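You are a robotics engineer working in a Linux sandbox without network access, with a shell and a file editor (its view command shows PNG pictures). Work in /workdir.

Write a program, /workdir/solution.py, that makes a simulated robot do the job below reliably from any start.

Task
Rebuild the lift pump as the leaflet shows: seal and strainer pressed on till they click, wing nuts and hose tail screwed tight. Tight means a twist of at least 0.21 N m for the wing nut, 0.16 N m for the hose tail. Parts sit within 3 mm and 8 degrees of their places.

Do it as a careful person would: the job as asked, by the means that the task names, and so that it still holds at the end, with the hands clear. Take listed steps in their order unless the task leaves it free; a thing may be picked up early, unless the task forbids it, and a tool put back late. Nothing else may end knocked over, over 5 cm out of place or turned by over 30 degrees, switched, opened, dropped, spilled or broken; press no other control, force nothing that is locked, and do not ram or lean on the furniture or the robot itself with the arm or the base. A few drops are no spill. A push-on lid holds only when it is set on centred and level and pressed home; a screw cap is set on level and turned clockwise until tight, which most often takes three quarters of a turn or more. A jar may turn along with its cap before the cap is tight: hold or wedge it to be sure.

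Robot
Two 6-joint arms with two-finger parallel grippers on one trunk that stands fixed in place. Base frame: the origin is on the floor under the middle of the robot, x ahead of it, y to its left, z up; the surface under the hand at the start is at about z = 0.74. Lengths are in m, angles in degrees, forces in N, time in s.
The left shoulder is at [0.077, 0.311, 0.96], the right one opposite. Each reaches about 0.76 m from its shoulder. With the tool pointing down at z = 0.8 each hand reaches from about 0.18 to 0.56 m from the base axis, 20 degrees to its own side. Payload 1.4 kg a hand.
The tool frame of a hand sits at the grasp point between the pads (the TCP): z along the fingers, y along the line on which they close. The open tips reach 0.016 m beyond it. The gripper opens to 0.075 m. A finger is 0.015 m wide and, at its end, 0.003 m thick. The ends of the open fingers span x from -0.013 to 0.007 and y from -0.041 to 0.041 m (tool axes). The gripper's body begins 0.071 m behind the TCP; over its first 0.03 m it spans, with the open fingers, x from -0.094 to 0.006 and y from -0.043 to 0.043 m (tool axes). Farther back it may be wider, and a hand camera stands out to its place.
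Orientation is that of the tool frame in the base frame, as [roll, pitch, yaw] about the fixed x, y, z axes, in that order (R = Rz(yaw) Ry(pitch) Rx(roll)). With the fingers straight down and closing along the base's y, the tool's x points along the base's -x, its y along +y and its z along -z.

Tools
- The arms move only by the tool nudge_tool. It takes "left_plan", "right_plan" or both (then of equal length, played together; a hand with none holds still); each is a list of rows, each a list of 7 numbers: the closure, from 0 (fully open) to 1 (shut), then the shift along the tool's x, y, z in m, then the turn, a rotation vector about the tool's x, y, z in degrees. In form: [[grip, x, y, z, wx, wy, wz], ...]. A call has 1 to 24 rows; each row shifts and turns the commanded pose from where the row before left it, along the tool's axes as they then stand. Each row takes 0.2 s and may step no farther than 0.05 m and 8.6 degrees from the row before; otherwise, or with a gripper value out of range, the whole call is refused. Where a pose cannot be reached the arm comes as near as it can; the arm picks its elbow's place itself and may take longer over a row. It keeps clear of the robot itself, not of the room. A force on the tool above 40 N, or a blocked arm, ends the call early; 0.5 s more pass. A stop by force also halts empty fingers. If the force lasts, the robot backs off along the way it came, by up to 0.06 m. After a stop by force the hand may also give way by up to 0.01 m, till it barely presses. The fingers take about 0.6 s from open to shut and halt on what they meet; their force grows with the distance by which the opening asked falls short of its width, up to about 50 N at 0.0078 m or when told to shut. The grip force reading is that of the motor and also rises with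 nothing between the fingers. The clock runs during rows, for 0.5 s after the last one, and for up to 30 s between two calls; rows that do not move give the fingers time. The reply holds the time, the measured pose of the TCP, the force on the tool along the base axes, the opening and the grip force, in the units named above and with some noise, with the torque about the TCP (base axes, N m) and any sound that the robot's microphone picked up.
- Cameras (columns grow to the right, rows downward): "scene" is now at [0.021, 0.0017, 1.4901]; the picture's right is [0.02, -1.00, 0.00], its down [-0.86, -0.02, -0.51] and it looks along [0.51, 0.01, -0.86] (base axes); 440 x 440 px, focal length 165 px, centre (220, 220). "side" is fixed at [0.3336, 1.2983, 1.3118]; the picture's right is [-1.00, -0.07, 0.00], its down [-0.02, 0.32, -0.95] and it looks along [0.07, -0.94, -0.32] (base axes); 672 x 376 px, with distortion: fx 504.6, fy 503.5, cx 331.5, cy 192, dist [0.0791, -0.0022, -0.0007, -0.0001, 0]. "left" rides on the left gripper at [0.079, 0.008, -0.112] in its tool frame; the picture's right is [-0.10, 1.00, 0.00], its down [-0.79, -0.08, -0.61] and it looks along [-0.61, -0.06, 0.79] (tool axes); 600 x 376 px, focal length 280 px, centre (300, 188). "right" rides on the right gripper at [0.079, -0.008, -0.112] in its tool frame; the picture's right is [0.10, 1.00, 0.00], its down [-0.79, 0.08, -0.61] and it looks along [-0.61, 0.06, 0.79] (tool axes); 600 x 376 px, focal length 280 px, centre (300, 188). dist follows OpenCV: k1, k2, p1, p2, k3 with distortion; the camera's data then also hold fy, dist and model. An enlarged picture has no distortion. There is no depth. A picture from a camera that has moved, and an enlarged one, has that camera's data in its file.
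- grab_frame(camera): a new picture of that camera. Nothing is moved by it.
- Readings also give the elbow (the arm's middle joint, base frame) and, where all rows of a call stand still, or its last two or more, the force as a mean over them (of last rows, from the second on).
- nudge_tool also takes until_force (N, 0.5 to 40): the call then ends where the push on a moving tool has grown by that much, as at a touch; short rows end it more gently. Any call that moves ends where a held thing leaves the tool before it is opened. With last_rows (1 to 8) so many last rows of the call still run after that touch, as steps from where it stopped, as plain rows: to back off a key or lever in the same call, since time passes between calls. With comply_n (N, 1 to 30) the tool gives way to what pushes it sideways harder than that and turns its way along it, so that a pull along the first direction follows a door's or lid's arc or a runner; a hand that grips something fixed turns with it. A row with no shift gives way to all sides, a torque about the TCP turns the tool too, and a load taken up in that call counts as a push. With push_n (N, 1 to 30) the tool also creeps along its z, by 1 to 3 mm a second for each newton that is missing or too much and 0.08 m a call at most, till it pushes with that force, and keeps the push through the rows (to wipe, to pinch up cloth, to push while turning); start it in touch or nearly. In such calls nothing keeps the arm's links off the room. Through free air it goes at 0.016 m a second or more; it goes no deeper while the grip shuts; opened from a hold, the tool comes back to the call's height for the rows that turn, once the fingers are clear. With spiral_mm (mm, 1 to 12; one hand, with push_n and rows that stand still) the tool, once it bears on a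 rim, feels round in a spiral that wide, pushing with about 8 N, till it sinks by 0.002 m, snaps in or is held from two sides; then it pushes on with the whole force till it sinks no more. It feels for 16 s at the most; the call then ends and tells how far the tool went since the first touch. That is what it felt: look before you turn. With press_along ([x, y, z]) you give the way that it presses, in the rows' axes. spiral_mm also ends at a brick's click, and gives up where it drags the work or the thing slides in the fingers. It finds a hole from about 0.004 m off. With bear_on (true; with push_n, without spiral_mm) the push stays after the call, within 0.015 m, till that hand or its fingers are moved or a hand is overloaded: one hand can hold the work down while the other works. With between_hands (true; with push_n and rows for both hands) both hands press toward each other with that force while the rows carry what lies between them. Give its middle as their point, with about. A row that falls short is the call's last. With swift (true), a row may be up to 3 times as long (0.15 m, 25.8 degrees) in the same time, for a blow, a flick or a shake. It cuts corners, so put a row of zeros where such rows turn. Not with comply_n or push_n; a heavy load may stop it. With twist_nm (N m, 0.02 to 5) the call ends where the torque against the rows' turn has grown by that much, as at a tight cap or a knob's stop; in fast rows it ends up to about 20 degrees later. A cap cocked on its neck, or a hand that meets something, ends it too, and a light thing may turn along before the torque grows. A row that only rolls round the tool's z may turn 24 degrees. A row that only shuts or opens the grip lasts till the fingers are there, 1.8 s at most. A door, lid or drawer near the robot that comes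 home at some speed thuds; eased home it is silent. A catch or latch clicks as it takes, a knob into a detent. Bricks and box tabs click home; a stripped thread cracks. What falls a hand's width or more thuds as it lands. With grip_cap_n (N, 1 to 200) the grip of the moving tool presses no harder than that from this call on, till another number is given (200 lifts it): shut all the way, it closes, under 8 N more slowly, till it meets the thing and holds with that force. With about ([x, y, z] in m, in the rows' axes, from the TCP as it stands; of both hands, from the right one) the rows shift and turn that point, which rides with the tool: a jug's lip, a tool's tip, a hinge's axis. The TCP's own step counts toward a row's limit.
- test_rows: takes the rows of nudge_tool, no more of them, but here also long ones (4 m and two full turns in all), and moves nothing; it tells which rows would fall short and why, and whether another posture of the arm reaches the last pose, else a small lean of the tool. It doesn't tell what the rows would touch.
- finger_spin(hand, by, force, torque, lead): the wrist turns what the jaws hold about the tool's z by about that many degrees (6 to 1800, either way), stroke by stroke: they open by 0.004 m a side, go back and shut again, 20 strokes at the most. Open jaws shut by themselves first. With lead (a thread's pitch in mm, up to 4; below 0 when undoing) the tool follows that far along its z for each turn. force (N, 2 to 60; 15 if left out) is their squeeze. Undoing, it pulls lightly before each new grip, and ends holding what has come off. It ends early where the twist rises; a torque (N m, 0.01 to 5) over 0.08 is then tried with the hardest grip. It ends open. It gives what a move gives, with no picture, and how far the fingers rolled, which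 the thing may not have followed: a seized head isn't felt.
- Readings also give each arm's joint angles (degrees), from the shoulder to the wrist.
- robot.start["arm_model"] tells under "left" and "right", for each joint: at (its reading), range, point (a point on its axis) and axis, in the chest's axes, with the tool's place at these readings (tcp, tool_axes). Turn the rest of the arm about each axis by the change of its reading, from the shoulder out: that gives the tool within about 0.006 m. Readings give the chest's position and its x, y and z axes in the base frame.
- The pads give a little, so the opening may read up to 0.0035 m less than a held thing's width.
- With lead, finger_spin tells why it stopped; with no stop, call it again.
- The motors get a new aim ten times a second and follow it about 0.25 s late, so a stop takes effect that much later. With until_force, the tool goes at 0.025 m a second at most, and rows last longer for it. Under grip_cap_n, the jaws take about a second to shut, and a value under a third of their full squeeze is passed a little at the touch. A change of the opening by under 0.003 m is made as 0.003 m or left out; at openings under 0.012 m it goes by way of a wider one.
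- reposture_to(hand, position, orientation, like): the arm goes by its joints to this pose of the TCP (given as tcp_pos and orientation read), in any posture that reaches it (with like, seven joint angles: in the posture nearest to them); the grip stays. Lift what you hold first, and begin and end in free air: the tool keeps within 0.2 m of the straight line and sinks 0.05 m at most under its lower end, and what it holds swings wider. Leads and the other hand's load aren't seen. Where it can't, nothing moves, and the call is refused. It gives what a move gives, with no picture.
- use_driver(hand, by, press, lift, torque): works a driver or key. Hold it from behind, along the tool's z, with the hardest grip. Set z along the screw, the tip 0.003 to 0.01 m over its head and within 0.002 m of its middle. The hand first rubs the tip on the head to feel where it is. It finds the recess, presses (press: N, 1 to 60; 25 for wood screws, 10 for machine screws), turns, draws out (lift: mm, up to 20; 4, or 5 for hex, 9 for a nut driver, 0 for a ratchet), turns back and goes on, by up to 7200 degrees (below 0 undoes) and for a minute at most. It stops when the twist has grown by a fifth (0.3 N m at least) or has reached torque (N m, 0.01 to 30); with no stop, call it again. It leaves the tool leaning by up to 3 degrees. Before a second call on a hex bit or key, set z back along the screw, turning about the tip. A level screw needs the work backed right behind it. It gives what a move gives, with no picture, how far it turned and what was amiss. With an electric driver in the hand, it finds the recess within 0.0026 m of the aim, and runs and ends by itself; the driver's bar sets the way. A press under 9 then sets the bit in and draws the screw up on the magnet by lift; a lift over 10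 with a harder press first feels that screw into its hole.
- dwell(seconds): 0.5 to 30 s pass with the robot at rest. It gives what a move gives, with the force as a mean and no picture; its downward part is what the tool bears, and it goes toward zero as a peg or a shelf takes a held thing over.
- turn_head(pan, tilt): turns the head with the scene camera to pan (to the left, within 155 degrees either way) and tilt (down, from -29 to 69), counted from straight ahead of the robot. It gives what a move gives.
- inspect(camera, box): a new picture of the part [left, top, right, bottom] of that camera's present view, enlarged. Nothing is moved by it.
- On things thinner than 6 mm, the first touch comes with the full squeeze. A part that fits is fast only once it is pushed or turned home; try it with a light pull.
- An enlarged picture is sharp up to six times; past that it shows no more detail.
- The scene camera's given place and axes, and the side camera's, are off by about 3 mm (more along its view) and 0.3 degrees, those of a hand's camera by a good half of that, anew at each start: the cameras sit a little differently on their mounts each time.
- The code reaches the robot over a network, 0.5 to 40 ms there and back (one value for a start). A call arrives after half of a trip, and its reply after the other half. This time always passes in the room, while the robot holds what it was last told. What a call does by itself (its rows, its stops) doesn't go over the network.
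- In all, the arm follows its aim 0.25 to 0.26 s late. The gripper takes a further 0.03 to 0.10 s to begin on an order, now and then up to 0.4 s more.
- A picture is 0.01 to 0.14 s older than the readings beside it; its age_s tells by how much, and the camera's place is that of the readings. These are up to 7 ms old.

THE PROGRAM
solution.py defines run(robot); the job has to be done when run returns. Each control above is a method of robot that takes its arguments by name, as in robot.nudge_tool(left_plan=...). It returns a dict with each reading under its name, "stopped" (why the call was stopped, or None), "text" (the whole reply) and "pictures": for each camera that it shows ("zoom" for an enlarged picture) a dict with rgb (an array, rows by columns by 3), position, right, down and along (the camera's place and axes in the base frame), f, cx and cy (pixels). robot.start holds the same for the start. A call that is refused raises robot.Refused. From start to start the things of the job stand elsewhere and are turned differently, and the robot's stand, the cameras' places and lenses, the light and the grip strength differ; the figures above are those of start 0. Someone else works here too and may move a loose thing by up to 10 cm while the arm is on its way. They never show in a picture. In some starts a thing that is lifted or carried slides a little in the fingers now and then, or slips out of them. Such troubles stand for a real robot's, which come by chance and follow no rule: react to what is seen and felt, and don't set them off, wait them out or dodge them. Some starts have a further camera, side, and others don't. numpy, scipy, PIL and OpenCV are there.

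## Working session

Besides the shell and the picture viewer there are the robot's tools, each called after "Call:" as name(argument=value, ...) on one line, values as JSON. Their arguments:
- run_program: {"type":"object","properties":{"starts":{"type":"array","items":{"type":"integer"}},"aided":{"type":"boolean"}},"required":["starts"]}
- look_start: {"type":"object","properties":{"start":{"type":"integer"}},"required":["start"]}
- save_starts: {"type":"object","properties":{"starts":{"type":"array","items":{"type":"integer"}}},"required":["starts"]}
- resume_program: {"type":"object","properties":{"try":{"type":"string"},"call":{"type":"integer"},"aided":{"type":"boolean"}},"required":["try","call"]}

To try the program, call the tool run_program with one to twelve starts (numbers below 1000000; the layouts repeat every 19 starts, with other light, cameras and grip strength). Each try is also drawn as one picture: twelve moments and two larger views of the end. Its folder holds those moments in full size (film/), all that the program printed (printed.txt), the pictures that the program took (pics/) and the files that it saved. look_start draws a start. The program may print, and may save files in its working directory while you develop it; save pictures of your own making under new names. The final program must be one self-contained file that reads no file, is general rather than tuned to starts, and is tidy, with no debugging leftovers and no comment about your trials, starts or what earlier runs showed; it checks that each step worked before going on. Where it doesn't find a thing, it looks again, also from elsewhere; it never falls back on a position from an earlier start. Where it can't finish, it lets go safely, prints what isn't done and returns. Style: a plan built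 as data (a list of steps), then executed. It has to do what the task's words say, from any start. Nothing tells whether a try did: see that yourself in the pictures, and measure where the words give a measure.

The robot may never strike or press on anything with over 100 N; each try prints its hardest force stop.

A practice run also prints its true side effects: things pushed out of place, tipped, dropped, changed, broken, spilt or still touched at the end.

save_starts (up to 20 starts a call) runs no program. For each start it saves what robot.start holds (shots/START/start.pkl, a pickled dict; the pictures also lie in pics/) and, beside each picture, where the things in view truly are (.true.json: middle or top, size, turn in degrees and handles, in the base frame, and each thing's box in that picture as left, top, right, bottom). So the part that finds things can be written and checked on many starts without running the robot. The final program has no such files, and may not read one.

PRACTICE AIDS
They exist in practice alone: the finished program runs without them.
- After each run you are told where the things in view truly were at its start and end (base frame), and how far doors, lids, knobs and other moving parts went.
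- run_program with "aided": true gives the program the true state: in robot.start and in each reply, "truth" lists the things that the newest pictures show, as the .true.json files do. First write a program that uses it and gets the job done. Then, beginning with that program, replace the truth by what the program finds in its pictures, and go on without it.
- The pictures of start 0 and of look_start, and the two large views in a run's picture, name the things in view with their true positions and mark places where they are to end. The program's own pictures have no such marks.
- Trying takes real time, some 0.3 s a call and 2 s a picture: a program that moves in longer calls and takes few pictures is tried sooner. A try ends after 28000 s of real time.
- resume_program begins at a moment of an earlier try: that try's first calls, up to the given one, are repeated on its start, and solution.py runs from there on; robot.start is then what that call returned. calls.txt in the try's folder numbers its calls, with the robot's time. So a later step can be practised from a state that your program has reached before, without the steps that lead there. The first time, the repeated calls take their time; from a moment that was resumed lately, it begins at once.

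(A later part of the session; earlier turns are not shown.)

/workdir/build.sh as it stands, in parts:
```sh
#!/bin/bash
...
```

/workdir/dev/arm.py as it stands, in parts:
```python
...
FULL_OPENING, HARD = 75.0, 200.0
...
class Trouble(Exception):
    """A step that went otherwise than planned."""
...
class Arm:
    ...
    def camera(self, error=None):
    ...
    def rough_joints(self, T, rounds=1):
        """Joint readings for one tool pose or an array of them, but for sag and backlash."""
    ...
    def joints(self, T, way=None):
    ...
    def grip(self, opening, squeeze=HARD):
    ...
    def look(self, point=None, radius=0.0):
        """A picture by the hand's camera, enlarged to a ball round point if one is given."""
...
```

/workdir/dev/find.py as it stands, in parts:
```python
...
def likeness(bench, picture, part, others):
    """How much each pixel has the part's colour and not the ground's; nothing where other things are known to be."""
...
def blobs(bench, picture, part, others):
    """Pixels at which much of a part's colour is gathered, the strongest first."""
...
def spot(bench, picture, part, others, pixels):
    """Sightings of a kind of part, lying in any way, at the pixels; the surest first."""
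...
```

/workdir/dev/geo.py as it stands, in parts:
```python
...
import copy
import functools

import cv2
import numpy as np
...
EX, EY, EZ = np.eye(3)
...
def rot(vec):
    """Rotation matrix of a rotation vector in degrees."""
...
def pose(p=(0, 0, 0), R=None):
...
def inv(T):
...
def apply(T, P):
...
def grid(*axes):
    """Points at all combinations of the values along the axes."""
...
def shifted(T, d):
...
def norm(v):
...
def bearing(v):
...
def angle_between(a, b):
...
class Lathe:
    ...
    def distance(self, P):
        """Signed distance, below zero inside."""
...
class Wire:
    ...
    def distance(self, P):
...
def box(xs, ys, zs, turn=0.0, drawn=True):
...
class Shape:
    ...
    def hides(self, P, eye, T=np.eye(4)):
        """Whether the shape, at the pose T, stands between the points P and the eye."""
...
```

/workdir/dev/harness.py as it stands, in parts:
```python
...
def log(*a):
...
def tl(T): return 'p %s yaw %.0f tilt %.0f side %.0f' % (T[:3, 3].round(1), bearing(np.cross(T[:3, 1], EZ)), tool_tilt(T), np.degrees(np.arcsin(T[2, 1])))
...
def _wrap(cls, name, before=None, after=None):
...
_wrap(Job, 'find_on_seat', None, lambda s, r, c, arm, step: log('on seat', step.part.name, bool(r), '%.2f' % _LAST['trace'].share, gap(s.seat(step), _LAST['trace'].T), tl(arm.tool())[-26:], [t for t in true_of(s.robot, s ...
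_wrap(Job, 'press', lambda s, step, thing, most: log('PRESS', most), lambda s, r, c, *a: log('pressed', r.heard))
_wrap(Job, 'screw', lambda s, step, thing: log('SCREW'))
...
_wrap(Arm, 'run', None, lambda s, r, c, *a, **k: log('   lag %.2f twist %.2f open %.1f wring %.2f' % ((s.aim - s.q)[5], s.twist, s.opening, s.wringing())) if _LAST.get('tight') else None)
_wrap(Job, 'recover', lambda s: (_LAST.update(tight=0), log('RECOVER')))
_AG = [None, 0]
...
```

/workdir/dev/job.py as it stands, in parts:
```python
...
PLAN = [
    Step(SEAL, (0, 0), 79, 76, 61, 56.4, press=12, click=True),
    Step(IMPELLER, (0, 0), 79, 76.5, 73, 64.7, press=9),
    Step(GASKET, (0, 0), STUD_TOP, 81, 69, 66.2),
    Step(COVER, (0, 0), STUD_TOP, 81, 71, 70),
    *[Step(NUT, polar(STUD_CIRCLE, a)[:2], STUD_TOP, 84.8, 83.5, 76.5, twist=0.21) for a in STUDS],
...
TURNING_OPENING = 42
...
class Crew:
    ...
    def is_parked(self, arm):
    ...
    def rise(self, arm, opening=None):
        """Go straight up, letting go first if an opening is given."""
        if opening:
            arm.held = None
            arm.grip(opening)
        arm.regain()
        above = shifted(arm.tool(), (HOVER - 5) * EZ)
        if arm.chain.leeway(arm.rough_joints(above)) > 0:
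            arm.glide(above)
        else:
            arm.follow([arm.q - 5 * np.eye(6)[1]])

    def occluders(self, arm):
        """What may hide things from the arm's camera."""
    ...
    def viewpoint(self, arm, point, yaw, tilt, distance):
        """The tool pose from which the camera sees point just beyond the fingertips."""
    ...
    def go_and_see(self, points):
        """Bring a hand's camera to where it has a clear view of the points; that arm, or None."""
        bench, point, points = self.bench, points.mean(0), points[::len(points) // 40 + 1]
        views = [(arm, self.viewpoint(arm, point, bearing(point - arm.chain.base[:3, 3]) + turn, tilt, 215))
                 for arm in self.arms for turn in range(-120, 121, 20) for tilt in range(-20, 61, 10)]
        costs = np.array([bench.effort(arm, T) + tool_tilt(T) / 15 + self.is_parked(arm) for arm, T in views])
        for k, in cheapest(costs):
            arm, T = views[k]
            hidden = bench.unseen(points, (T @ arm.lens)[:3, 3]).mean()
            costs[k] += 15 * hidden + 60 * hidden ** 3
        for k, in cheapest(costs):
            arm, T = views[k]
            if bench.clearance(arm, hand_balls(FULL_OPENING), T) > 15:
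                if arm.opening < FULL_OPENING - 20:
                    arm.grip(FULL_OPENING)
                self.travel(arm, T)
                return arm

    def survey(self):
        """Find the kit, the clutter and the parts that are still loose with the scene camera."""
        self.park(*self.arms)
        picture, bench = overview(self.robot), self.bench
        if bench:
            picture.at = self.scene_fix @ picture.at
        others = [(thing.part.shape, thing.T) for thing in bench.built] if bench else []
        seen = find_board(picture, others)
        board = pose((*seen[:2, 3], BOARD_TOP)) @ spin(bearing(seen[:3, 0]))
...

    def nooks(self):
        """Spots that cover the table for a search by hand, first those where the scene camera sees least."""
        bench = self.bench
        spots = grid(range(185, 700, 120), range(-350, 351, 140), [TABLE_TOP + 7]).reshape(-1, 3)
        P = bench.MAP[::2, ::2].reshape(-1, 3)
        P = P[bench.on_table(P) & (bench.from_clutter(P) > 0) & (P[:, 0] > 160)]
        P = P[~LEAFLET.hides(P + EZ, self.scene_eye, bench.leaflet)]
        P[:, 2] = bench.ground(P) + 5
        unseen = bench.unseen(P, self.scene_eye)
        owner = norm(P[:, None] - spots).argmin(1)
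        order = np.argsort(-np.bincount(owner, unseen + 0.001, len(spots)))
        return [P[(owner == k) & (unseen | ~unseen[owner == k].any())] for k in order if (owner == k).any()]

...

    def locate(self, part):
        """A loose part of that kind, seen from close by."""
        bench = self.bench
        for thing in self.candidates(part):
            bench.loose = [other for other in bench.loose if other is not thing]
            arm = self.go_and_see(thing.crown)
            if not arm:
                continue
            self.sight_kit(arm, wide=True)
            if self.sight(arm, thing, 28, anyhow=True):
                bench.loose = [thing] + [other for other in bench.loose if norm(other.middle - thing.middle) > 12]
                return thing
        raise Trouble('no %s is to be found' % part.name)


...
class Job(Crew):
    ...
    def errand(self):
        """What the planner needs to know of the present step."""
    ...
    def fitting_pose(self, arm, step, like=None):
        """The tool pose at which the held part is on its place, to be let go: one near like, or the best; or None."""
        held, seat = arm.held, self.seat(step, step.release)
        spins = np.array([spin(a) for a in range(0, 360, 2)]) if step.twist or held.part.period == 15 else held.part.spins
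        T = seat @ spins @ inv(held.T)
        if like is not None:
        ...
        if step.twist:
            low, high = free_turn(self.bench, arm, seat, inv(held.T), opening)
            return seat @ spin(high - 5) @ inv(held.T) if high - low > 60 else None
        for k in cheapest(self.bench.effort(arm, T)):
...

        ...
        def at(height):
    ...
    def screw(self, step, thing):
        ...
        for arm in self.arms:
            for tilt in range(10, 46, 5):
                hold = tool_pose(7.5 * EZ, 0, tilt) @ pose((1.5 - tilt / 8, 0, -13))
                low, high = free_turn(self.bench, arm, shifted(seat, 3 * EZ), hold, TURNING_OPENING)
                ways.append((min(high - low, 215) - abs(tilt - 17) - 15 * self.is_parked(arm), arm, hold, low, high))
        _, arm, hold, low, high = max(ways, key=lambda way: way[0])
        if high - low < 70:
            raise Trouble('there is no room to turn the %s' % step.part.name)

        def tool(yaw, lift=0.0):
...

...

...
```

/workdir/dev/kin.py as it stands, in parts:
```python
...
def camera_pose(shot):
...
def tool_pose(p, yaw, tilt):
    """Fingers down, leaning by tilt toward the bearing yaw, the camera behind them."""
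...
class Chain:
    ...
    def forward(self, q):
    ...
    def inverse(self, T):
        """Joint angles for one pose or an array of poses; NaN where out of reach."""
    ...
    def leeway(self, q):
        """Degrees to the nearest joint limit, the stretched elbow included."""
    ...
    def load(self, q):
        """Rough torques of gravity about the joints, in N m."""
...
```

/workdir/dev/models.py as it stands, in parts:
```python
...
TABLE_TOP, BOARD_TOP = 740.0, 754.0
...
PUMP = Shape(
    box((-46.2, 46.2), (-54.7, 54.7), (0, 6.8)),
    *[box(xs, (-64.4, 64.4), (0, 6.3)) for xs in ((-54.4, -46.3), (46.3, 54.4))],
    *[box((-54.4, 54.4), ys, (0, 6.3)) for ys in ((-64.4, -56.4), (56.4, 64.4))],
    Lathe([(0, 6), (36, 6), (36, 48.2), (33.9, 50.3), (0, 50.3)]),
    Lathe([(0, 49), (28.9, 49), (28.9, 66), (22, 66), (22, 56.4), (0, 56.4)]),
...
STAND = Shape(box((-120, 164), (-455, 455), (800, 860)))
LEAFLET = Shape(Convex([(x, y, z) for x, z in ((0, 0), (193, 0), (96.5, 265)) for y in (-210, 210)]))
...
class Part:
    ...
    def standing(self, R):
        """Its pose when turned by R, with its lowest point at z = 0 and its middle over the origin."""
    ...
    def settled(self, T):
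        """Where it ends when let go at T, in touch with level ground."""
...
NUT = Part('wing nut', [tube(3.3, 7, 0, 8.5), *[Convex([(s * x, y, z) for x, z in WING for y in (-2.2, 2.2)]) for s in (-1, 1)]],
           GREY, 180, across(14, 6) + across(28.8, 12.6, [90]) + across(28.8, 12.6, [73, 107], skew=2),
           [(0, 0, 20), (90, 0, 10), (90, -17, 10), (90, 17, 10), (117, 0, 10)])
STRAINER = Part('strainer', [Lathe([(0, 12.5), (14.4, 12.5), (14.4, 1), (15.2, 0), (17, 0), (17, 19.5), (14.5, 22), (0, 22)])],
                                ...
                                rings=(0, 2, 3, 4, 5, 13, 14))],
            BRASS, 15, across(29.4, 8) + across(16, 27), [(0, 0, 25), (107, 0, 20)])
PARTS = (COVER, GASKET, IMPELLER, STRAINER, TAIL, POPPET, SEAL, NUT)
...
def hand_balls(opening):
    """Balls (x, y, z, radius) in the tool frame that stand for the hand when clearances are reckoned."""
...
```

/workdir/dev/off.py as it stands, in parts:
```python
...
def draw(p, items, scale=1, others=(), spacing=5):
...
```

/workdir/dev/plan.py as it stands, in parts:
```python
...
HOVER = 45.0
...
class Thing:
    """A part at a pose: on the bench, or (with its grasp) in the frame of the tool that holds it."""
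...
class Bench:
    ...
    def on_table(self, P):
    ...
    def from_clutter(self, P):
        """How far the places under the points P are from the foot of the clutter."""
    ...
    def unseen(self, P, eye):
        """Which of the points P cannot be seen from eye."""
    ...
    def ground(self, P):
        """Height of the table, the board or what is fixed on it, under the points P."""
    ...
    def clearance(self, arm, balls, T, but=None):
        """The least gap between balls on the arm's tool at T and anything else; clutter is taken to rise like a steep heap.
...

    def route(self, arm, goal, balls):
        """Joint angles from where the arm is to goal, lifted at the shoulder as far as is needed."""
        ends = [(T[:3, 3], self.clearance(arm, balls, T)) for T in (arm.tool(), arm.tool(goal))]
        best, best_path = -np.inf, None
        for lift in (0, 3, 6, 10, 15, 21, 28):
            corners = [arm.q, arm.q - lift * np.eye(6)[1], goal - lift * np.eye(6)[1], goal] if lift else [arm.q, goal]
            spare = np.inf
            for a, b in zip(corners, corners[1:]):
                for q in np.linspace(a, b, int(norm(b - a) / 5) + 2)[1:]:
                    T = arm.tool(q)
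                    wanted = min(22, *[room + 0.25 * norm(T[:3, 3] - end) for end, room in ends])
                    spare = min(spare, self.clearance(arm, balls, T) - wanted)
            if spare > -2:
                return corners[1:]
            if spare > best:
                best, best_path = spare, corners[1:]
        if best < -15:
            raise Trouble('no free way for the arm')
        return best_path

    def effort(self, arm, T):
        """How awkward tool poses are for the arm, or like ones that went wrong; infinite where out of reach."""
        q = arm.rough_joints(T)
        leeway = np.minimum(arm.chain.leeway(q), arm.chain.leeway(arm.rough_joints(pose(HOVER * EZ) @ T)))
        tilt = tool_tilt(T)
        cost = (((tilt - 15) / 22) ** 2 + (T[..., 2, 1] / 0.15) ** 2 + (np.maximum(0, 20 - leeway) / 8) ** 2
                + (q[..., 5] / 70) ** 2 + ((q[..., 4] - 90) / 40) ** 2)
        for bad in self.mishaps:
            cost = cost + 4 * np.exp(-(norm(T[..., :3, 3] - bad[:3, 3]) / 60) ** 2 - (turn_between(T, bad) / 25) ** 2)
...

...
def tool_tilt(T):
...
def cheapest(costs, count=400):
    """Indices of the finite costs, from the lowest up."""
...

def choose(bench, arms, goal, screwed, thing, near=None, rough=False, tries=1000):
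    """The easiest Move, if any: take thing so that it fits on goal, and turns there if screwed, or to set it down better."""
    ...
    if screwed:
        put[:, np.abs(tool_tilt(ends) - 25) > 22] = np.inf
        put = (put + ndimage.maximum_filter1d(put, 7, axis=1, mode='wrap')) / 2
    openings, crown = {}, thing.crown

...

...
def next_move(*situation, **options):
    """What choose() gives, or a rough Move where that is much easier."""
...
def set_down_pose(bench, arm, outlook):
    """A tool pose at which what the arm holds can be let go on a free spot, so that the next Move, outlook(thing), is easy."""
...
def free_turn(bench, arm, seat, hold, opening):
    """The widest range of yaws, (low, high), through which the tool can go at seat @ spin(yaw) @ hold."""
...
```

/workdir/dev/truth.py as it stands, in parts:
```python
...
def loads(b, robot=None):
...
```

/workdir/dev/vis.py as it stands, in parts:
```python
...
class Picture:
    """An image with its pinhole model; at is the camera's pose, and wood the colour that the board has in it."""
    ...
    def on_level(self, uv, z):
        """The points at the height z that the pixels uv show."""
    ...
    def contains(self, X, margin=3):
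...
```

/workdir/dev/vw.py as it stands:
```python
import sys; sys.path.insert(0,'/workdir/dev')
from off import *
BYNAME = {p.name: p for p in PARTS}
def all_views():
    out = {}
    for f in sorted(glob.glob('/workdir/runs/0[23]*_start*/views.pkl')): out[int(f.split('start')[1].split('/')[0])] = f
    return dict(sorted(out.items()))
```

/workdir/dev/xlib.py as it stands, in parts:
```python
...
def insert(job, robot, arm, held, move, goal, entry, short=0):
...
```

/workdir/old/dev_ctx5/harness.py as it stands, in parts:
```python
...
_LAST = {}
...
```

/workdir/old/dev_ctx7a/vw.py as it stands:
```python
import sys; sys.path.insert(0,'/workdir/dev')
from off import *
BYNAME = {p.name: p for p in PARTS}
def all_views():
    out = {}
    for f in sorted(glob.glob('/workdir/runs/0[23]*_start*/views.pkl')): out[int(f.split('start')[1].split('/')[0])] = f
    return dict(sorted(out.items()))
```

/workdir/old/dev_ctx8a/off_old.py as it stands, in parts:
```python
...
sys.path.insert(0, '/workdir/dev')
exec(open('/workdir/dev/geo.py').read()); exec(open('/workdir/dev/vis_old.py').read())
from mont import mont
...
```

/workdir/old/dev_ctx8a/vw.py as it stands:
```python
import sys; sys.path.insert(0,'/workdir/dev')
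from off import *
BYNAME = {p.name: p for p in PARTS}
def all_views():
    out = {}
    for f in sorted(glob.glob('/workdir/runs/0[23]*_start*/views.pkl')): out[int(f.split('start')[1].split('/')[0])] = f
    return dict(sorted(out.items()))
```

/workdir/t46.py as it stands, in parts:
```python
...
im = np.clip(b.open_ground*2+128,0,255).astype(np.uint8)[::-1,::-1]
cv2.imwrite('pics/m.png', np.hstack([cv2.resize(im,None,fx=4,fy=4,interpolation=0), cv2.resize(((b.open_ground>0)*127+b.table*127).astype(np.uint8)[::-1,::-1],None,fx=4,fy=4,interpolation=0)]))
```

```bash
cd /workdir && cat dev/vis.py | sed -n 1,100p; cat > t54.py <<'E'
from t44 import *
job = loads(open('runs/031_start35/ck_5_1.pkl','rb').read())['job']; b = job.bench; arm = job.arms[0]
shot = json.load(open('runs/031_start35/pics/464_zoom.json')); shot['rgb'] = cv2.imread('runs/031_start35/pics/464_zoom.png')[:, :, ::-1].copy()
arm.q = arm.chain.inverse(camera_pose(shot) @ inv(arm.lens)); arm.opening = 75
p = Picture(shot, arm.camera(), arm.wood); others = job.occluders(arm) + [(PUMP, b.board)] + [(t.part.shape, t.T) for t in b.loose]
like = likeness(b, p, NUT, others); px = blobs(b, p, NUT, others); print(px, p.on_level(px, 747))
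s = spot(b, p, NUT, others, px[:2]); print([(x.share, x.overlap, x.T[:3,3]) for x in s])
cv2.imwrite('pics/m.png', np.hstack([draw(p, [(STAND, np.eye(4))] + [(NUT.shape, x.T) for x in s]), np.repeat((like * 255).astype(np.uint8)[..., None], 3, 2)]))
E
python3 t54.py
```

```text
# ---------------------------------------------------------------- pictures and model fitting

class Picture:
    """An image with its pinhole model; at is the camera's pose, and wood the colour that the board has in it."""

    def __init__(self, shot, at, wood=None):
        self.f, self.c, self.at, self.wood = shot['f'], np.array([shot['cx'], shot['cy']]) - 0.5, at, wood
        self.smooth = cv2.GaussianBlur(shot['rgb'].astype(np.float32), (0, 0), 0.8)

    @property
    def size(self):
        return np.array(self.smooth.shape[1::-1])

    def but(self, **changes):
        twin = copy.copy(self)
        vars(twin).update(changes)
        return twin

    def shrunk(self, k):
        w, h = self.size // k
        small = cv2.resize(self.smooth[:h * k, :w * k], (w, h), interpolation=cv2.INTER_AREA)
        return self.but(f=self.f / k, c=(self.c + 0.5) / k - 0.5, smooth=small)

    def cut(self, point, radius):
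        """The part of it that shows a ball."""
        middle, half = np.clip(self.project(point), 0, self.size), 1.2 * radius * self.scale(point) + 12
        low, high = np.maximum(middle - half, 0).astype(int), (middle + half).astype(int)
        return self.but(c=self.c - low, smooth=self.smooth[low[1]:high[1], low[0]:high[0]])

    def scale(self, point):
        return self.f / max(self.local(point)[2], 50)

    def local(self, X):
        return (X - self.at[:3, 3]) @ self.at[:3, :3]

    def project(self, X):
        X = self.local(X)
        return self.f * X[..., :2] / np.maximum(X[..., 2:], 1.0) + self.c

    def ray(self, uv):
        return (uv - self.c) / self.f @ self.at[:3, :2].T + self.at[:3, 2]

    def on_level(self, uv, z):
        """The points at the height z that the pixels uv show."""
        ray = self.ray(uv)
        return self.at[:3, 3] + ray * (z - self.at[2, 3]) / np.minimum(ray[..., 2:], -0.05)

    def contains(self, X, margin=3):
        uv = self.project(X)
        return (self.local(X)[..., 2] > 30) & np.all((uv > margin) & (uv < self.size - 1 - margin), -1)

    def sample(self, uv):
        uv = uv.astype(np.float32)
        return cv2.remap(self.smooth, uv[..., 0], uv[..., 1], cv2.INTER_LINEAR, borderMode=cv2.BORDER_REPLICATE)

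    def tint(self, rgb):
        """Red and blue against green, counted from the wood's."""
        level = np.log((rgb + 4) / (self.wood + 4))
        return level[..., ::2] - level[..., 1:2]

    def hidden(self, X, others):
        hidden = np.zeros(len(X), bool)
        for shape, T in others:
            hidden |= shape.hides(X, self.at[:3, 3], T)
        return hidden

    def silhouette(self, part, T):
        """Pixels of a grid over a part, and which of them it covers."""
        middle = apply(T, part.middle)
        steps = np.linspace(-1.25, 1.25, 27) * part.radius * self.scale(middle)
        uv = self.project(middle) + grid(steps, steps).reshape(-1, 2)
        return uv, self.hidden(self.at[:3, 3] + 2000 * self.ray(uv), [(part.shape, T)])

    def outline(self, shape, T, others=(), spacing=7):
        """The shape's visible edge points (own frame) and their normals in the image."""
        eye = (inv(T) @ self.at)[:3, 3]
        P, D = shape.visible_edges(eye, max(0.4, spacing * norm(eye) / self.f), lambda P: self.contains(apply(T, P)))
        free = ~self.hidden(apply(T, P), others)
        P, D = P[free], D[free]
        t = unit(self.project(apply(T, P + 0.01 * D)) - self.project(apply(T, P)))
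        return P, t[:, ::-1] * [-1, 1]

    def edges_near(self, uv, n, reach):
        """Offsets along the normals n, and strengths, of the three best edges within reach."""
        s = np.arange(-reach - 2, reach + 3)
        line = uv[:, None] + s[:, None] * n[:, None]
        side = 1.5 * (n[:, ::-1] * [-1, 1])[:, None]
        colour = (self.sample(line) + self.sample(line + side) + self.sample(line - side)) / 3
        slope = norm(colour[:, 2:] - colour[:, :-2]) / 2
        a, b, c = slope[:, :-2], slope[:, 1:-1], slope[:, 2:]
        peak = np.where((b > a) & (b >= c), b, 0)
        offset = s[2:-2] + 0.5 * (a - c) / np.minimum(a - 2 * b + c, -1e-6)
        best = np.argsort(-peak * np.exp(-0.5 * (s[2:-2] / reach) ** 2), 1)[:, :3]
        level = np.take_along_axis(norm(colour[:, 2:-2]), best, 1)
        return np.take_along_axis(offset, best, 1), np.take_along_axis(peak, best, 1) / (1.5 + 0.012 * level)

    def responses(self):
        """Edge response across eight directions."""
[[ 29.5 185.5]] [[165.31  34.73 747.  ]]
[(np.float64(0.42344630626816215), np.float64(0.7057231751587597), array([154.9 ,  33.11, 746.98]))]
```

View /workdir/pics/m.png

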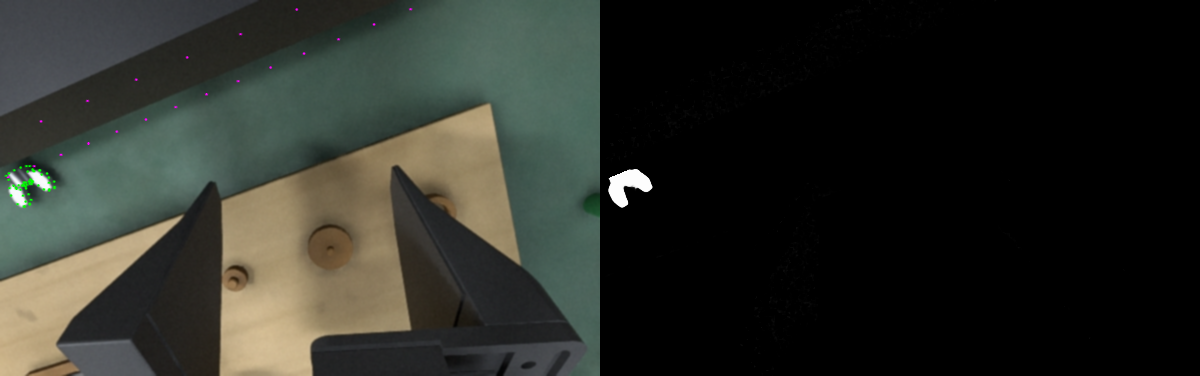

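```bash
cd /workdir && cat >> t54.py <<'E'
t = Thing(NUT, s[0].T); print(t.middle)
job.travel = lambda arm, T: print('travel', arm.hand, T[:3,3], tl(T), (T @ arm.lens)[:3,3], b.unseen(t.crown, (T @ arm.lens)[:3,3]).mean())
for a in job.arms: a.grip = lambda *x: None
print(job.go_and_see(t.crown))
job.todo = PLAN[5:]
for r in (False, True):
    m = choose(*job.errand(), t, rough=r, tries=5000); print(m and (m.arm.hand, tl(m.start), m.cost, m.opening - m.grasp.width, m.grasp.spot))
E
python3 t54.py; grep -n "sight\|SURVEY" runs/031_start35/log.txt | sed -n '/ 395 \| 4[0-9][0-9] \| [5-8][0-9][0-9] /p' | grep -v "mid \[5" | tail -8 | cut -c1-200
```

```text
[[ 29.5 185.5]] [[165.31  34.73 747.  ]]
[(np.float64(0.42344630626816215), np.float64(0.7057231751587597), array([154.9 ,  33.11, 746.98]))]
[164.27  34.71 747.01]
None
('right', 'yaw   10 tilt -20 side  -0', np.float64(27.415439428511224), 15.999999999999996, array([-2,  0,  9]))
('right', 'yaw   12 tilt -20 side   0', np.float64(28.30946967188687), 16, array([ 1,  0, 11]))
316:[ 403  544.8 1457]    SURVEY board [342.11  23.33 754.  ] 0.2 leaflet [535.  10.] -5 o072_survey
367:[ 498  750.1 1715]    SURVEY board [342.11  23.33 754.  ] 0.2 leaflet [535.   9.] -5 o078_survey
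411:[ 578  947.7 1953]    sight False wing nut mid [ 522.  -196.   746.2] tilt 115 yaw 121 moved [0. 0. 0. 0. 0. 0.] ['0.74/0.27/0.49', '0.12/0.00/-0.04'] [] o083_sightwingnut
421:[ 597  971.3 2001]    SURVEY board [342.11  23.33 754.  ] 0.2 leaflet [535.  10.] -5 o085_survey
472:[ 693 1180.8 2294]    SURVEY board [342.11  23.33 754.  ] 0.2 leaflet [535.   9.] -5 o091_survey
516:[ 775 1379.6 2583]    sight False wing nut mid [ 523.2 -197.5  746.1] tilt 116 yaw 121 moved [0. 0. 0. 0. 0. 0.] ['0.84/0.31/0.54', '0.16/0.00/0.03'] [] o096_sightwingnut
526:[ 794 1403.5 2634]    SURVEY board [342.11  23.33 754.  ] 0.2 leaflet [535.   9.] -5 o098_survey
570:[ 876 1601.7 2892]    sight False wing nut mid [ 523.8 -199.7  746.1] tilt 116 yaw 121 moved [0. 0. 0. 0. 0. 0.] ['0.88/0.32/0.56', '0.12/0.00/-0.03'] [] o103_sightwingnut
```

```bash
cd /workdir && cp -r dev old/dev_ctx9a && python3 - <<'E'
def sub(p, a, b):
    s = open(p).read(); assert s.count(a) == 1, (p, a, s.count(a)); open(p, 'w').write(s.replace(a, b))
P, J, M = 'dev/plan.py', 'dev/job.py', 'dev/models.py'
sub(P, "rough=False, tries=1000):", "rough=False, tries=4000):")
sub(P, """        put[:, np.abs(tool_tilt(ends) - 25) > 22] = np.inf
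        put = (put + ndimage.maximum_filter1d(put, 7, axis=1, mode='wrap')) / 2
""", """        put[:, np.abs(tool_tilt(ends) - 28) > 25] = np.inf
        narrow, wide = (ndimage.maximum_filter1d(put, count, axis=1, mode='wrap') for count in (5, 7))
        put = (put + np.minimum(wide, narrow + 8)) / 2
""")
s = open(P).read(); a = s.index("    def route(self"); b = s.index("    def effort(self")
s = s[:a] + '''    def route(self, arm, goal, balls):
        """Joint angles from where the arm is to goal: lifted at the shoulder, and kept off the stand, as far as is needed."""
        ends = [(T[:3, 3], self.clearance(arm, balls, T)) for T in (arm.tool(), arm.tool(goal))]

        def exits(q):
            out = arm.rough_joints(shifted(arm.tool(q), (30, 0, 15)))
            return [q, out] if arm.tool(q)[0, 3] < 290 and arm.chain.leeway(out) > 0 else [q]

        def spare(path):
            """The least gap along the path, counted from the one wanted; and the least gap itself."""
            poses = [arm.tool(q) for a, b in zip([arm.q, *path], path) for q in np.linspace(a, b, int(norm(b - a) / 5) + 2)[1:]]
            gaps = np.array([self.clearance(arm, balls, T) for T in poses])
            wanted = [min(22, *[room + 0.25 * norm(T[:3, 3] - end) for end, room in ends]) for T in poses]
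            return (gaps - wanted).min(), gaps.min()

        tried = []
        for lift, first, last in itertools.product(np.outer((0, 3, 6, 10, 15, 21, 28), np.eye(6)[1]), exits(arm.q), exits(goal)):
            corners = [arm.q, first, first - lift, last - lift, last, goal]
            path = [b for a, b in zip(corners, corners[1:]) if (a != b).any()] or [goal]
            tried.append((spare(path), path))
            if tried[-1][0][0] > -2:
                return path
        (_, least), path = max(tried, key=lambda way: sum(way[0]))
        if least < min(0, *[room for _, room in ends]) - 8:
            raise Trouble('no free way for the arm')
        return path

''' + s[b:]
open(P, 'w').write(s)
sub('dev/geo.py', "import functools\n", "import functools\nimport itertools\n")
sub(M, "(117, 0, 10)])", "(117, 0, 10), (180, 0, 8)])")
sub(M, "[(0, 0, 25), (107, 0, 20)])", "[(0, 0, 25), (107, 0, 20), (180, 0, 10)])")
s = open(J).read(); a = s.index("        bench, point, points = self.bench, points.mean(0)"); b = s.index("    def survey(self")
s = s[:a] + '''        bench, point, points = self.bench, points.mean(0), points[::len(points) // 40 + 1]
        views = [(arm, self.viewpoint(arm, point, bearing(point - arm.chain.base[:3, 3]) + turn, tilt, 215 + back), back)
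                 for arm in self.arms for turn in range(-120, 121, 20) for tilt in range(-20, 61, 10) for back in (0, 35, 70)]
        costs = np.array([bench.effort(arm, T) + tool_tilt(T) / 15 + self.is_parked(arm) + back / 12 for arm, T, back in views])
        least, best = np.inf, None
        for k, in cheapest(costs, len(costs)):
            if costs[k] > least:
                break
            arm, T, _ = views[k]
            hidden = bench.unseen(points, (T @ arm.lens)[:3, 3]).mean()
            cost = costs[k] + 15 * hidden + 60 * hidden ** 3
            if cost < least and bench.clearance(arm, hand_balls(FULL_OPENING), T) > 15:
                least, best = cost, (arm, T)
        if best:
            arm, T = best
            if arm.opening < FULL_OPENING - 20:
                arm.grip(FULL_OPENING)
            self.travel(arm, T)
            return arm

''' + s[b:]
a = s.index("    def nooks(self"); b = s.index("    def locate(self")
s = s[:a] + '''    def sweep(self):
        """Pictures of the whole table by the hands' cameras, with the arm; first of what the scene camera cannot see."""
        bench = self.bench
        P = bench.MAP[4::2, ::2].reshape(-1, 3)
        P = P[bench.on_table(P) & (bench.from_clutter(P) > 0) & (P[:, 0] < 720)]
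        P = P[~LEAFLET.hides(P + EZ, self.scene_eye, bench.leaflet)]
        P[:, 2] = bench.ground(P) + 5
        patch = norm(P[:, None] - grid(range(185, 700, 120), range(-420, 421, 140), [TABLE_TOP]).reshape(-1, 3)).argmin(1)
        urge = bench.unseen(P, self.scene_eye) * np.exp(-(P[:, 1] / 400) ** 2) + 0.02
        for _ in range(36):
            group = patch == np.bincount(patch, urge).argmax()
            if urge[group].sum() < 0.3:
                return
            group &= urge > urge[group].max() / 3
            urge[group] /= 4
            arm = self.go_and_see(P[group])
            if arm:
                picture = arm.look(P[group].mean(0), 110)
                near = picture.contains(P, 25) & (norm(P - picture.at[:3, 3]) < 340)
                urge[near & ~picture.hidden(P, self.occluders(arm) + [(PUMP, bench.board)])] = 0
                yield arm, picture

    def candidates(self, part):
        """Things that may be the part: those known, those in a new overview, then those that a hand's camera turns up."""
        bench = self.bench
        yield from [thing for thing in bench.loose if thing.part is part][:1]
        self.survey()
        yield from [thing for thing in bench.loose + self.runners_up if thing.part is part]
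        for arm, picture in self.sweep():
            others = self.occluders(arm) + [(PUMP, bench.board)] + [(thing.part.shape, thing.T) for thing in bench.loose]
            for sighting in spot(bench, picture, part, others, blobs(bench, picture, part, others)[:2]):
                if sighting.merit > 0.6:
                    yield Thing(part, sighting.T)

''' + s[b:]
open(J, 'w').write(s)
sub(J, "if high - low > 60 else None", "if high - low > 50 else None")
sub(J, """            for tilt in range(10, 46, 5):
                hold = tool_pose(7.5 * EZ, 0, tilt) @ pose((1.5 - tilt / 8, 0, -13))
                low, high = free_turn(self.bench, arm, shifted(seat, 3 * EZ), hold, TURNING_OPENING)
                ways.append((min(high - low, 215) - abs(tilt - 17) - 15 * self.is_parked(arm), arm, hold, low, high))
        _, arm, hold, low, high = max(ways, key=lambda way: way[0])
        if high - low < 70:
""", """            for tilt in range(10, 56, 5):
                hold = tool_pose(7.5 * EZ, 0, tilt) @ pose((1.5 - min(tilt, 45) / 8, 0, -13))
                low, high = free_turn(self.bench, arm, shifted(seat, 3 * EZ), hold, TURNING_OPENING)
                stroke = min(high - low, 215)
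                worth = 0.4 * stroke + 60 * ((stroke + 6) // 90) - abs(tilt - 17) - 15 * self.is_parked(arm)
                ways.append((worth, arm, hold, low, high))
        _, arm, hold, low, high = max(ways, key=lambda way: way[0])
        if high - low < 75:
""")
sub(J, """        above = shifted(arm.tool(), (HOVER - 5) * EZ)
""", """        above = shifted(arm.tool(), (HOVER - 5) * EZ)
        if arm.held and STAND.distance(apply(above @ arm.held.T, arm.held.part.points)).min() < 12:
            above = shifted(above, 15 * EX)
""")
H = 'dev/harness.py'
sub(H, "_wrap(Job, 'press', lambda s, step, thing, most: log('PRESS', most), lambda s, r, c, *a: log('pressed', r.heard))",
 "_wrap(Job, 'press', lambda s, step, thing, most: (log('PRESS', most), _LAST.update(press=1)), lambda s, r, c, *a: (log('pressed', r.heard), _LAST.update(press=0)))")
sub(H, "_wrap(Job, 'recover', lambda s: (_LAST.update(tight=0)", "_wrap(Arm, 'run', None, lambda s, r, c, path, pace=1, *a, **k: log('   F', s.robot.last[s.hand + '_wrist_force'], s.tool()[:3, 3]) if _LAST.get('press') and pace == 0.4 else None)\n_wrap(Job, 'recover', lambda s: (_LAST.update(tight=0, press=0)")
sub('dev/full.py', '3400', '5200')
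E
cat > t55.py <<'E'
from t44 import *
job = loads(open('runs/031_start35/ck_5_1.pkl','rb').read())['job']; b = job.bench
def travel(arm, T):
    arm.q = arm.joints(T); arm.opening = 75; print('travel', arm.hand, T[:3,3].round(), tl(T), (T @ arm.lens)[:3,3].round())
job.travel = travel
class FR:
    def grab_frame(self, camera): return self.inspect(camera, [0, 0, 600, 376], camera)
    def inspect(self, camera, box, name='zoom'):
        a = job.arms[camera == 'right']; T = a.chain.forward(a.q) @ a.lens; k = 600 / (box[2] - box[0])
        return {'pictures': {name: dict(rgb=np.zeros((376, 600, 3)), f=280 * k, cx=(300 - box[0]) * k, cy=(188 - box[1]) * k, position=T[:3, 3] / 1000, right=T[:3, 0], down=T[:3, 1], along=T[:3, 2])}}
for a in job.arms: a.grip = lambda *x: None; a.robot = FR()
t0 = time.time()
N = np.array([[164.3, 34.7, 747]]) + np.array([[0,0,0],[-10,0,0]])
for arm, p in job.sweep(): print('    %.1f' % (time.time() - t0), p.contains(N, 10) & ~p.hidden(N, job.occluders(arm)))
t = Thing(NUT, shifted(NUT.standing(rot(EZ * 100) @ rot(EX * 90)), (164.3, 34.7, 740)))
job.go_and_see(t.crown)
E
python3 t55.py
```

```text
travel left [181.  16. 902.] yaw -130 tilt  -0 side   0 [ 237.   72. 1014.]
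    1.8 [ True  True]
travel left [183. 164. 902.] yaw -133 tilt  -0 side   0 [ 242.  218. 1014.]
    3.3 [False  True]
travel left [414.  41. 880.] yaw  -99 tilt  10 side   0 [436. 136. 976.]
    4.6 [False False]
travel right [ 208. -266.  828.] yaw   13 tilt -20 side   0 [ 176. -281.  960.]
    6.1 [False False]
travel right [330.  -5. 887.] yaw   69 tilt  10 side   0 [302. -98. 983.]
    8.6 [False False]
travel left [208. 286. 828.] yaw  -20 tilt -20 side   0 [177. 305. 960.]
    9.5 [False False]
travel left [446. 123. 840.] yaw  -64 tilt  -0 side   0 [418. 197. 952.]
    10.1 [False False]
travel left [174. 423. 902.] yaw  132 tilt  -0 side   0 [ 222.  359. 1014.]
    11.3 [False False]
travel right [ 175. -424.  902.] yaw -132 tilt  -0 side   0 [ 222. -360. 1014.]
    12.6 [False False]
travel right [ 468. -148.  835.] yaw   81 tilt  10 side   0 [ 461. -245.  932.]
    13.3 [False False]
travel left [478. 264. 836.] yaw   -5 tilt  -0 side   0 [399. 278. 948.]
    13.9 [False False]
travel left [320.  40. 887.] yaw  -45 tilt  10 side   0 [256. 114. 984.]
    16.5 [False False]
travel right [ 466. -243.  835.] yaw   69 tilt  10 side   0 [ 439. -336.  932.]
    17.2 [False False]
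travel left [ 172. -129.  897.] yaw -119 tilt  10 side   0 [226. -47. 993.]
    18.8 [False False]
travel right [ 332. -268.  836.] yaw    6 tilt  -0 side   0 [ 255. -285.  948.]
    19.4 [False False]
travel left [425. 427. 836.] yaw   19 tilt  -0 side   0 [348. 407. 948.]
    20.0 [False False]
travel left [320.  40. 887.] yaw  -45 tilt  10 side   0 [256. 114. 984.]
    22.5 [False False]
travel left [331. 291. 844.] yaw   -2 tilt  -0 side   0 [252. 301. 956.]
    23.1 [False False]
travel right [ 612. -300.  819.] yaw   -0 tilt  40 side   0 [ 480. -308.  854.]
    23.8 [False False]
travel right [240. 232. 803.] yaw  141 tilt  60 side   0 [351. 152. 791.]
    25.3 [False False]
travel left [ 236. -243.  804.] yaw -142 tilt  60 side   0 [ 347. -164.  791.]
    26.7 [False False]
travel right [ 328. -444.  836.] yaw  -28 tilt  -0 side   0 [ 256. -414.  948.]
    27.3 [False False]
travel left [389.  39. 854.] yaw   38 tilt -10 side   0 [338.   8. 978.]
    29.4 [False False]
travel right [ 559. -380.  833.] yaw   -9 tilt  20 side   0 [ 447. -370.  911.]
    30.0 [False False]
travel left [320.  40. 887.] yaw  -45 tilt  10 side   0 [256. 114. 984.]
    32.6 [False False]
travel left [329. 462. 836.] yaw   31 tilt  -0 side   0 [258. 428. 948.]
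    33.2 [False False]
travel left [555. 333. 833.] yaw    4 tilt  20 side   0 [442. 333. 911.]
    33.9 [False False]
travel left [174.  44. 906.] yaw -129 tilt  -0 side   0 [ 230.  101. 1018.]
```

```bash
cd /workdir && python3 - <<'E'
def sub(p, a, b):
    s = open(p).read(); assert s.count(a) == 1, (p, a, s.count(a)); open(p, 'w').write(s.replace(a, b))
sub('dev/job.py', """        P = P[~LEAFLET.hides(P + EZ, self.scene_eye, bench.leaflet)]
        P[:, 2] = bench.ground(P) + 5
""", """        P[:, 2] = bench.ground(P) + 5
        P = P[~LEAFLET.hides(P, self.scene_eye, bench.leaflet) & (bench.gaps(P) > 4)]
""")
E
cat t45.py; cat sum44.py; export OMP_NUM_THREADS=1; (python3 t44.py 0,1,2,3,4,5,6,7,8,9 > a.txt 2>&1 &  python3 t44.py 10,11,12,13,14,15,16,17,18 > b.txt 2>&1; wait); cat a.txt b.txt | python3 sum44.py
```

```text
import sys; sys.path.insert(0,'/workdir/dev')
from off import *
ims=[]
for fn in sys.argv[1:]:
    p, d = load_pic(fn); e = d['extra']
    if not e: continue
    bench, part = e['bench'], e['part']; thing = Thing(part, e['T'])
    others = [(hand_shape(e['opening']), e['tool']), (STAND, np.eye(4)), (PUMP, bench.board)] + [(t.part.shape, t.T) for t in bench.built]
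    t0=time.time()
    found = [identify(bench, p, part, [thing.T], 10, others)]
    pixels = sorted(blobs(bench, p, part, others)[:3], key=lambda uv: norm(uv - p.project(thing.middle)))
    found += spot(bench, p, part, others, pixels[:1])
    b = max(found, key=lambda s: s.score)
    up = b.T[2,:3]
    print(fn[5:], ' '.join('%.2f/%.2f/%.2f' % (s.share, s.overlap, s.score) for s in found), 'tilt %.0f roll %.0f' % (angle_between(b.T[:3,2], EZ), np.degrees(np.arcsin(up[0]))), apply(b.T, part.middle), '%.1fs' % (time.time()-t0), 'OK' if b.share>=.2 and b.share+b.merit>=.87 else 'NO')
    im = draw(p, [(part.shape, b.T)], 1, others); u = int(np.clip(p.project(apply(b.T, part.middle))[0], 188, 412))
    ims.append(label(im[:, u-188:u+188], fn.split('/')[1][9:]+' '+fn.split('/')[2][1:4]+' %.2f' % b.share))
sheet(ims, 8, 230, 230)
import sys,re
txt=sys.stdin.read()
for blk in txt.split('== ')[1:]:
    L=blk.split('\n'); print('==',L[0], end=' ')
    steps=re.split(r'\n  (?=\w)', '\n'+'\n'.join(L[1:]))[1:]
    print([s.count('->') for s in steps], 'first costs', [re.findall(r' c(\d+)', s)[:1] for s in steps][4:7], 'max time', max(map(float, re.findall(r'([\d.]+)s', blk))))
    for s in steps:
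        if 'TROUBLE' in s or 'NOFIT' in s or s.count('->')>2 or (len(sys.argv) > 1 and '->' in s and sys.argv[1] in s): print('  '+s.rstrip())
== 0 [502.  21.] [0, 0, 0, 0, 0, 1, 2, 0, 0, 0] first costs [['12'], ['36'], ['40']] max time 4.8
== 1 [497.  66.] [0, 0, 0, 0, 1, 1, 1, 0, 0, 0] first costs [['24'], ['22'], ['27']] max time 1.8
== 2 [495. -27.] [0, 0, 0, 0, 1, 1, 1, 0, 0, 0] first costs [['25'], ['23'], ['33']] max time 2.6
== 3 [494. -29.] [0, 0, 0, 0, 1, 1, 1, 0, 0, 0] first costs [['25'], ['23'], ['40']] max time 1.7
== 4 [447.  16.] [0, 0, 0, 0, 1, 1, 1, 0, 0, 2] first costs [['22'], ['33'], ['35']] max time 2.0
== 5 [392.  16.] [0, 0, 0, 0, 2, 1, 2, 0, 0, 0] first costs [['34'], ['24'], ['34']] max time 6.7
== 6 [397.  21.] [0, 0, 0, 0, 2, 1, 0, 0, 0, 0] first costs [['34'], ['32'], ['1']] max time 5.4
== 7 [348.  18.] [0, 0, 0, 0, 2, 2, 1, 0, 0, 0] first costs [['33'], ['36'], ['31']] max time 4.5
== 8 [402.  15.] [0, 0, 0, 0, 1, 1, 1, 0, 0, 0] first costs [['32'], ['25'], ['22']] max time 2.7
== 9 [491.  22.] [0, 0, 0, 0, 1, 2, 1, 0, 0, 0] first costs [['24'], ['38'], ['31']] max time 4.5
== 10 [440. -31.] [0, 0, 0, 0, 2, 1, 1, 0, 0, 0] first costs [['33'], ['24'], ['24']] max time 4.6
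== 11 [445.  20.] [0, 0, 0, 0, 1, 1, 1, 0, 0, 0] first costs [['33'], ['23'], ['25']] max time 1.7
== 12 [496.  72.] [0, 0, 0, 0, 1, 1, 1, 0, 1, 0] first costs [['27'], ['37'], ['30']] max time 3.1
== 13 [398.  28.] [0, 0, 0, 0, 2, 1, 1, 0, 0, 0] first costs [['38'], ['34'], ['32']] max time 4.9
== 14 [491. -33.] [0, 0, 0, 0, 1, 1, 1, 0, 0, 0] first costs [['42'], ['24'], ['21']] max time 3.3
== 15 [543.  20.] [0, 0, 0, 0, 1, 1, 1, 1, 0, 0] first costs [['32'], ['22'], ['22']] max time 2.9
== 16 [343.  20.] [0, 0, 0, 0, 2, 1, 1, 0, 0] first costs [['38'], ['25'], ['41']] max time 5.3
== 17 [395.  14.] [0, 0, 0, 0, 1, 1, 1, 0, 0, 1] first costs [['22'], ['27'], ['36']] max time 5.0
== 18 [394. -32.] [0, 0, 0, 0, 1, 1, 1, 0, 0, 0] first costs [['32'], ['35'], ['28']] max time 2.6
```

```bash
cd /workdir && cat a.txt b.txt | python3 sum44.py strainer | grep -v "^==" ; sed -i 's/others = .*/others = [(hand_shape(e["opening"]), e["tool"]), (PUMP, bench.board)] + bench.scenery()/' t45.py; python3 t45.py runs/031_start35/o07[3-7]*.pkl; cat > t56.py <<'E'
from t44 import *
def play(job, thing):
    b = job.bench; part = thing.part; line = ''; b.loose.insert(0, thing)
    try:
        for n in range(6):
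            m = next_move(*job.errand(), thing)
            if not m: raise Trouble('no move')
            arm = m.arm
            line += ' [t%.0f] %s %s w%.0f+%.0f (%.1f,%.1f) c%.0f' % (angle_between(thing.T[:3, 2], EZ), arm.hand[0], tl(m.start), m.grasp.width, m.opening - m.grasp.width, m.grasp.spot[0], 16 - m.grasp.spot[2], m.cost)
            arm.held = Thing(part, inv(m.grasp.T), m.grasp); b.loose.remove(thing)
            T = job.fitting_pose(arm, job.todo[0]) if m.direct else None
            if T is not None: line += ' => %s' % tl(T); break
            T = set_down_pose(b, arm, functools.partial(choose, *job.errand(), tries=200)); P = T @ arm.held.T
            line += ' %s-> down tilt %.0f lean %.0f\n     ' % ('NOFIT' if m.direct else '', tool_tilt(T), angle_between(P[:3, 2], EZ))
            thing = Thing(part, part.settled(P)); b.loose.insert(0, thing)
    except Trouble as e: line += ' TROUBLE %s' % e
    for a in job.arms: a.held = None
    b.loose = [t for t in b.loose if t is not thing]
    print('    ', line)
if __name__ == '__main__':
    job = loads(open('runs/031_start34/ck_5_0.pkl','rb').read())['job']
    play(job, Thing(NUT, shifted(NUT.standing(rot(EZ * 100)), (450, -50, 754))))
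    job = loads(open('runs/031_start35/ck_5_1.pkl','rb').read())['job']; job.bench.loose = [t for t in job.bench.loose if t.part is not NUT]
    for yaw in (0, 35, 90):
        play(job, Thing(NUT, shifted(NUT.standing(rot(EZ * yaw) @ rot(EX * 180)), (506, 155, 740))))
    play(job, Thing(NUT, shifted(NUT.standing(rot(EZ * 100) @ rot(EX * 90)), (164.3, 34.7, 740))))
E
python3 t56.py
```

```text
  strainer  [t180] l yaw  -60 tilt  50 side   0 w34+16 (-1.0,5.0) c39 0.1s -> down tilt -35 lean 95 0.9s
            [t90] l yaw   47 tilt -30 side -15 w34+16 (-2.0,7.0) c13 0.1s => yaw  -30 tilt  60 side  -0 0.0s
  strainer  [t180] r yaw   29 tilt  50 side  -0 w34+16 (0.0,3.5) c41 1.1s -> down tilt -35 lean 95 3.5s
            [t90] r yaw  -47 tilt -30 side   0 w34+16 (-2.0,7.0) c9 0.1s => yaw   48 tilt  60 side   0 0.0s
031_start35/o073_sightwingnut.pkl 0.16/0.37/0.23 0.27/0.40/0.34 tilt 180 roll -0 [506.22 155.95 749.41] 1.4s OK
031_start35/o074_sightwingnut.pkl 0.12/0.32/0.17 0.30/0.40/0.37 tilt 180 roll -0 [506.26 155.72 749.43] 1.5s OK
031_start35/o075_sightwingnut.pkl 0.09/0.25/0.08 0.31/0.39/0.36 tilt 180 roll 0 [506.32 156.23 749.43] 1.4s OK
031_start35/o076_sightwingnut.pkl 0.12/0.36/0.15 0.28/0.39/0.34 tilt 180 roll 0 [506.13 156.26 749.39] 1.5s OK
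031_start35/o077_sightwingnut.pkl 0.12/0.36/0.19 0.30/0.39/0.36 tilt 180 roll -0 [506.2  156.03 749.26] 1.5s OK
      [t0] l yaw   10 tilt  50 side   0 w29+16 (-2.0,7.0) c8 => yaw   24 tilt  50 side   0
      [t180] l yaw  -90 tilt  50 side  -0 w29+16 (0.0,3.5) c45 -> down tilt -10 lean 120
      [t117] l yaw  -13 tilt  17 side   0 w29+16 (0.0,3.5) c34 -> down tilt -10 lean 90
      [t90] l yaw  -43 tilt  40 side   0 w29+16 (1.0,5.0) c22 -> down tilt -35 lean 15
      [t0] l yaw   17 tilt  10 side   0 w29+16 (-3.5,10.0) c1 => yaw   66 tilt  10 side   0
      [t180] l yaw  -55 tilt  50 side  -0 w29+16 (0.0,3.5) c43 -> down tilt -10 lean 120
      [t117] l yaw  -13 tilt  17 side   0 w29+16 (0.0,3.5) c34 -> down tilt -10 lean 90
      [t90] l yaw  -43 tilt  40 side   0 w29+16 (1.0,5.0) c22 -> down tilt -35 lean 15
      [t0] l yaw   17 tilt  10 side   0 w29+16 (-3.5,10.0) c1 => yaw   66 tilt  10 side   0
      [t180] l yaw    0 tilt  50 side  -0 w29+16 (0.0,2.5) c42 -> down tilt -10 lean 120
      [t117] l yaw  -13 tilt  17 side   0 w29+16 (0.0,3.5) c34 -> down tilt -10 lean 90
      [t90] l yaw  -43 tilt  40 side   0 w29+16 (1.0,5.0) c22 -> down tilt -35 lean 15
      [t0] l yaw   17 tilt  10 side   0 w29+16 (-3.5,10.0) c1 => yaw   66 tilt  10 side   0
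      [t90] r yaw   10 tilt -20 side  -0 w29+16 (-2.0,7.0) c27 -> down tilt 55 lean 15
      [t0] l yaw  -47 tilt  10 side  -0 w14+16 (1.0,5.0) c2 => yaw   66 tilt  10 side   0
```

```bash
cd /workdir && ./build.sh full
```

```text
(no output)
```

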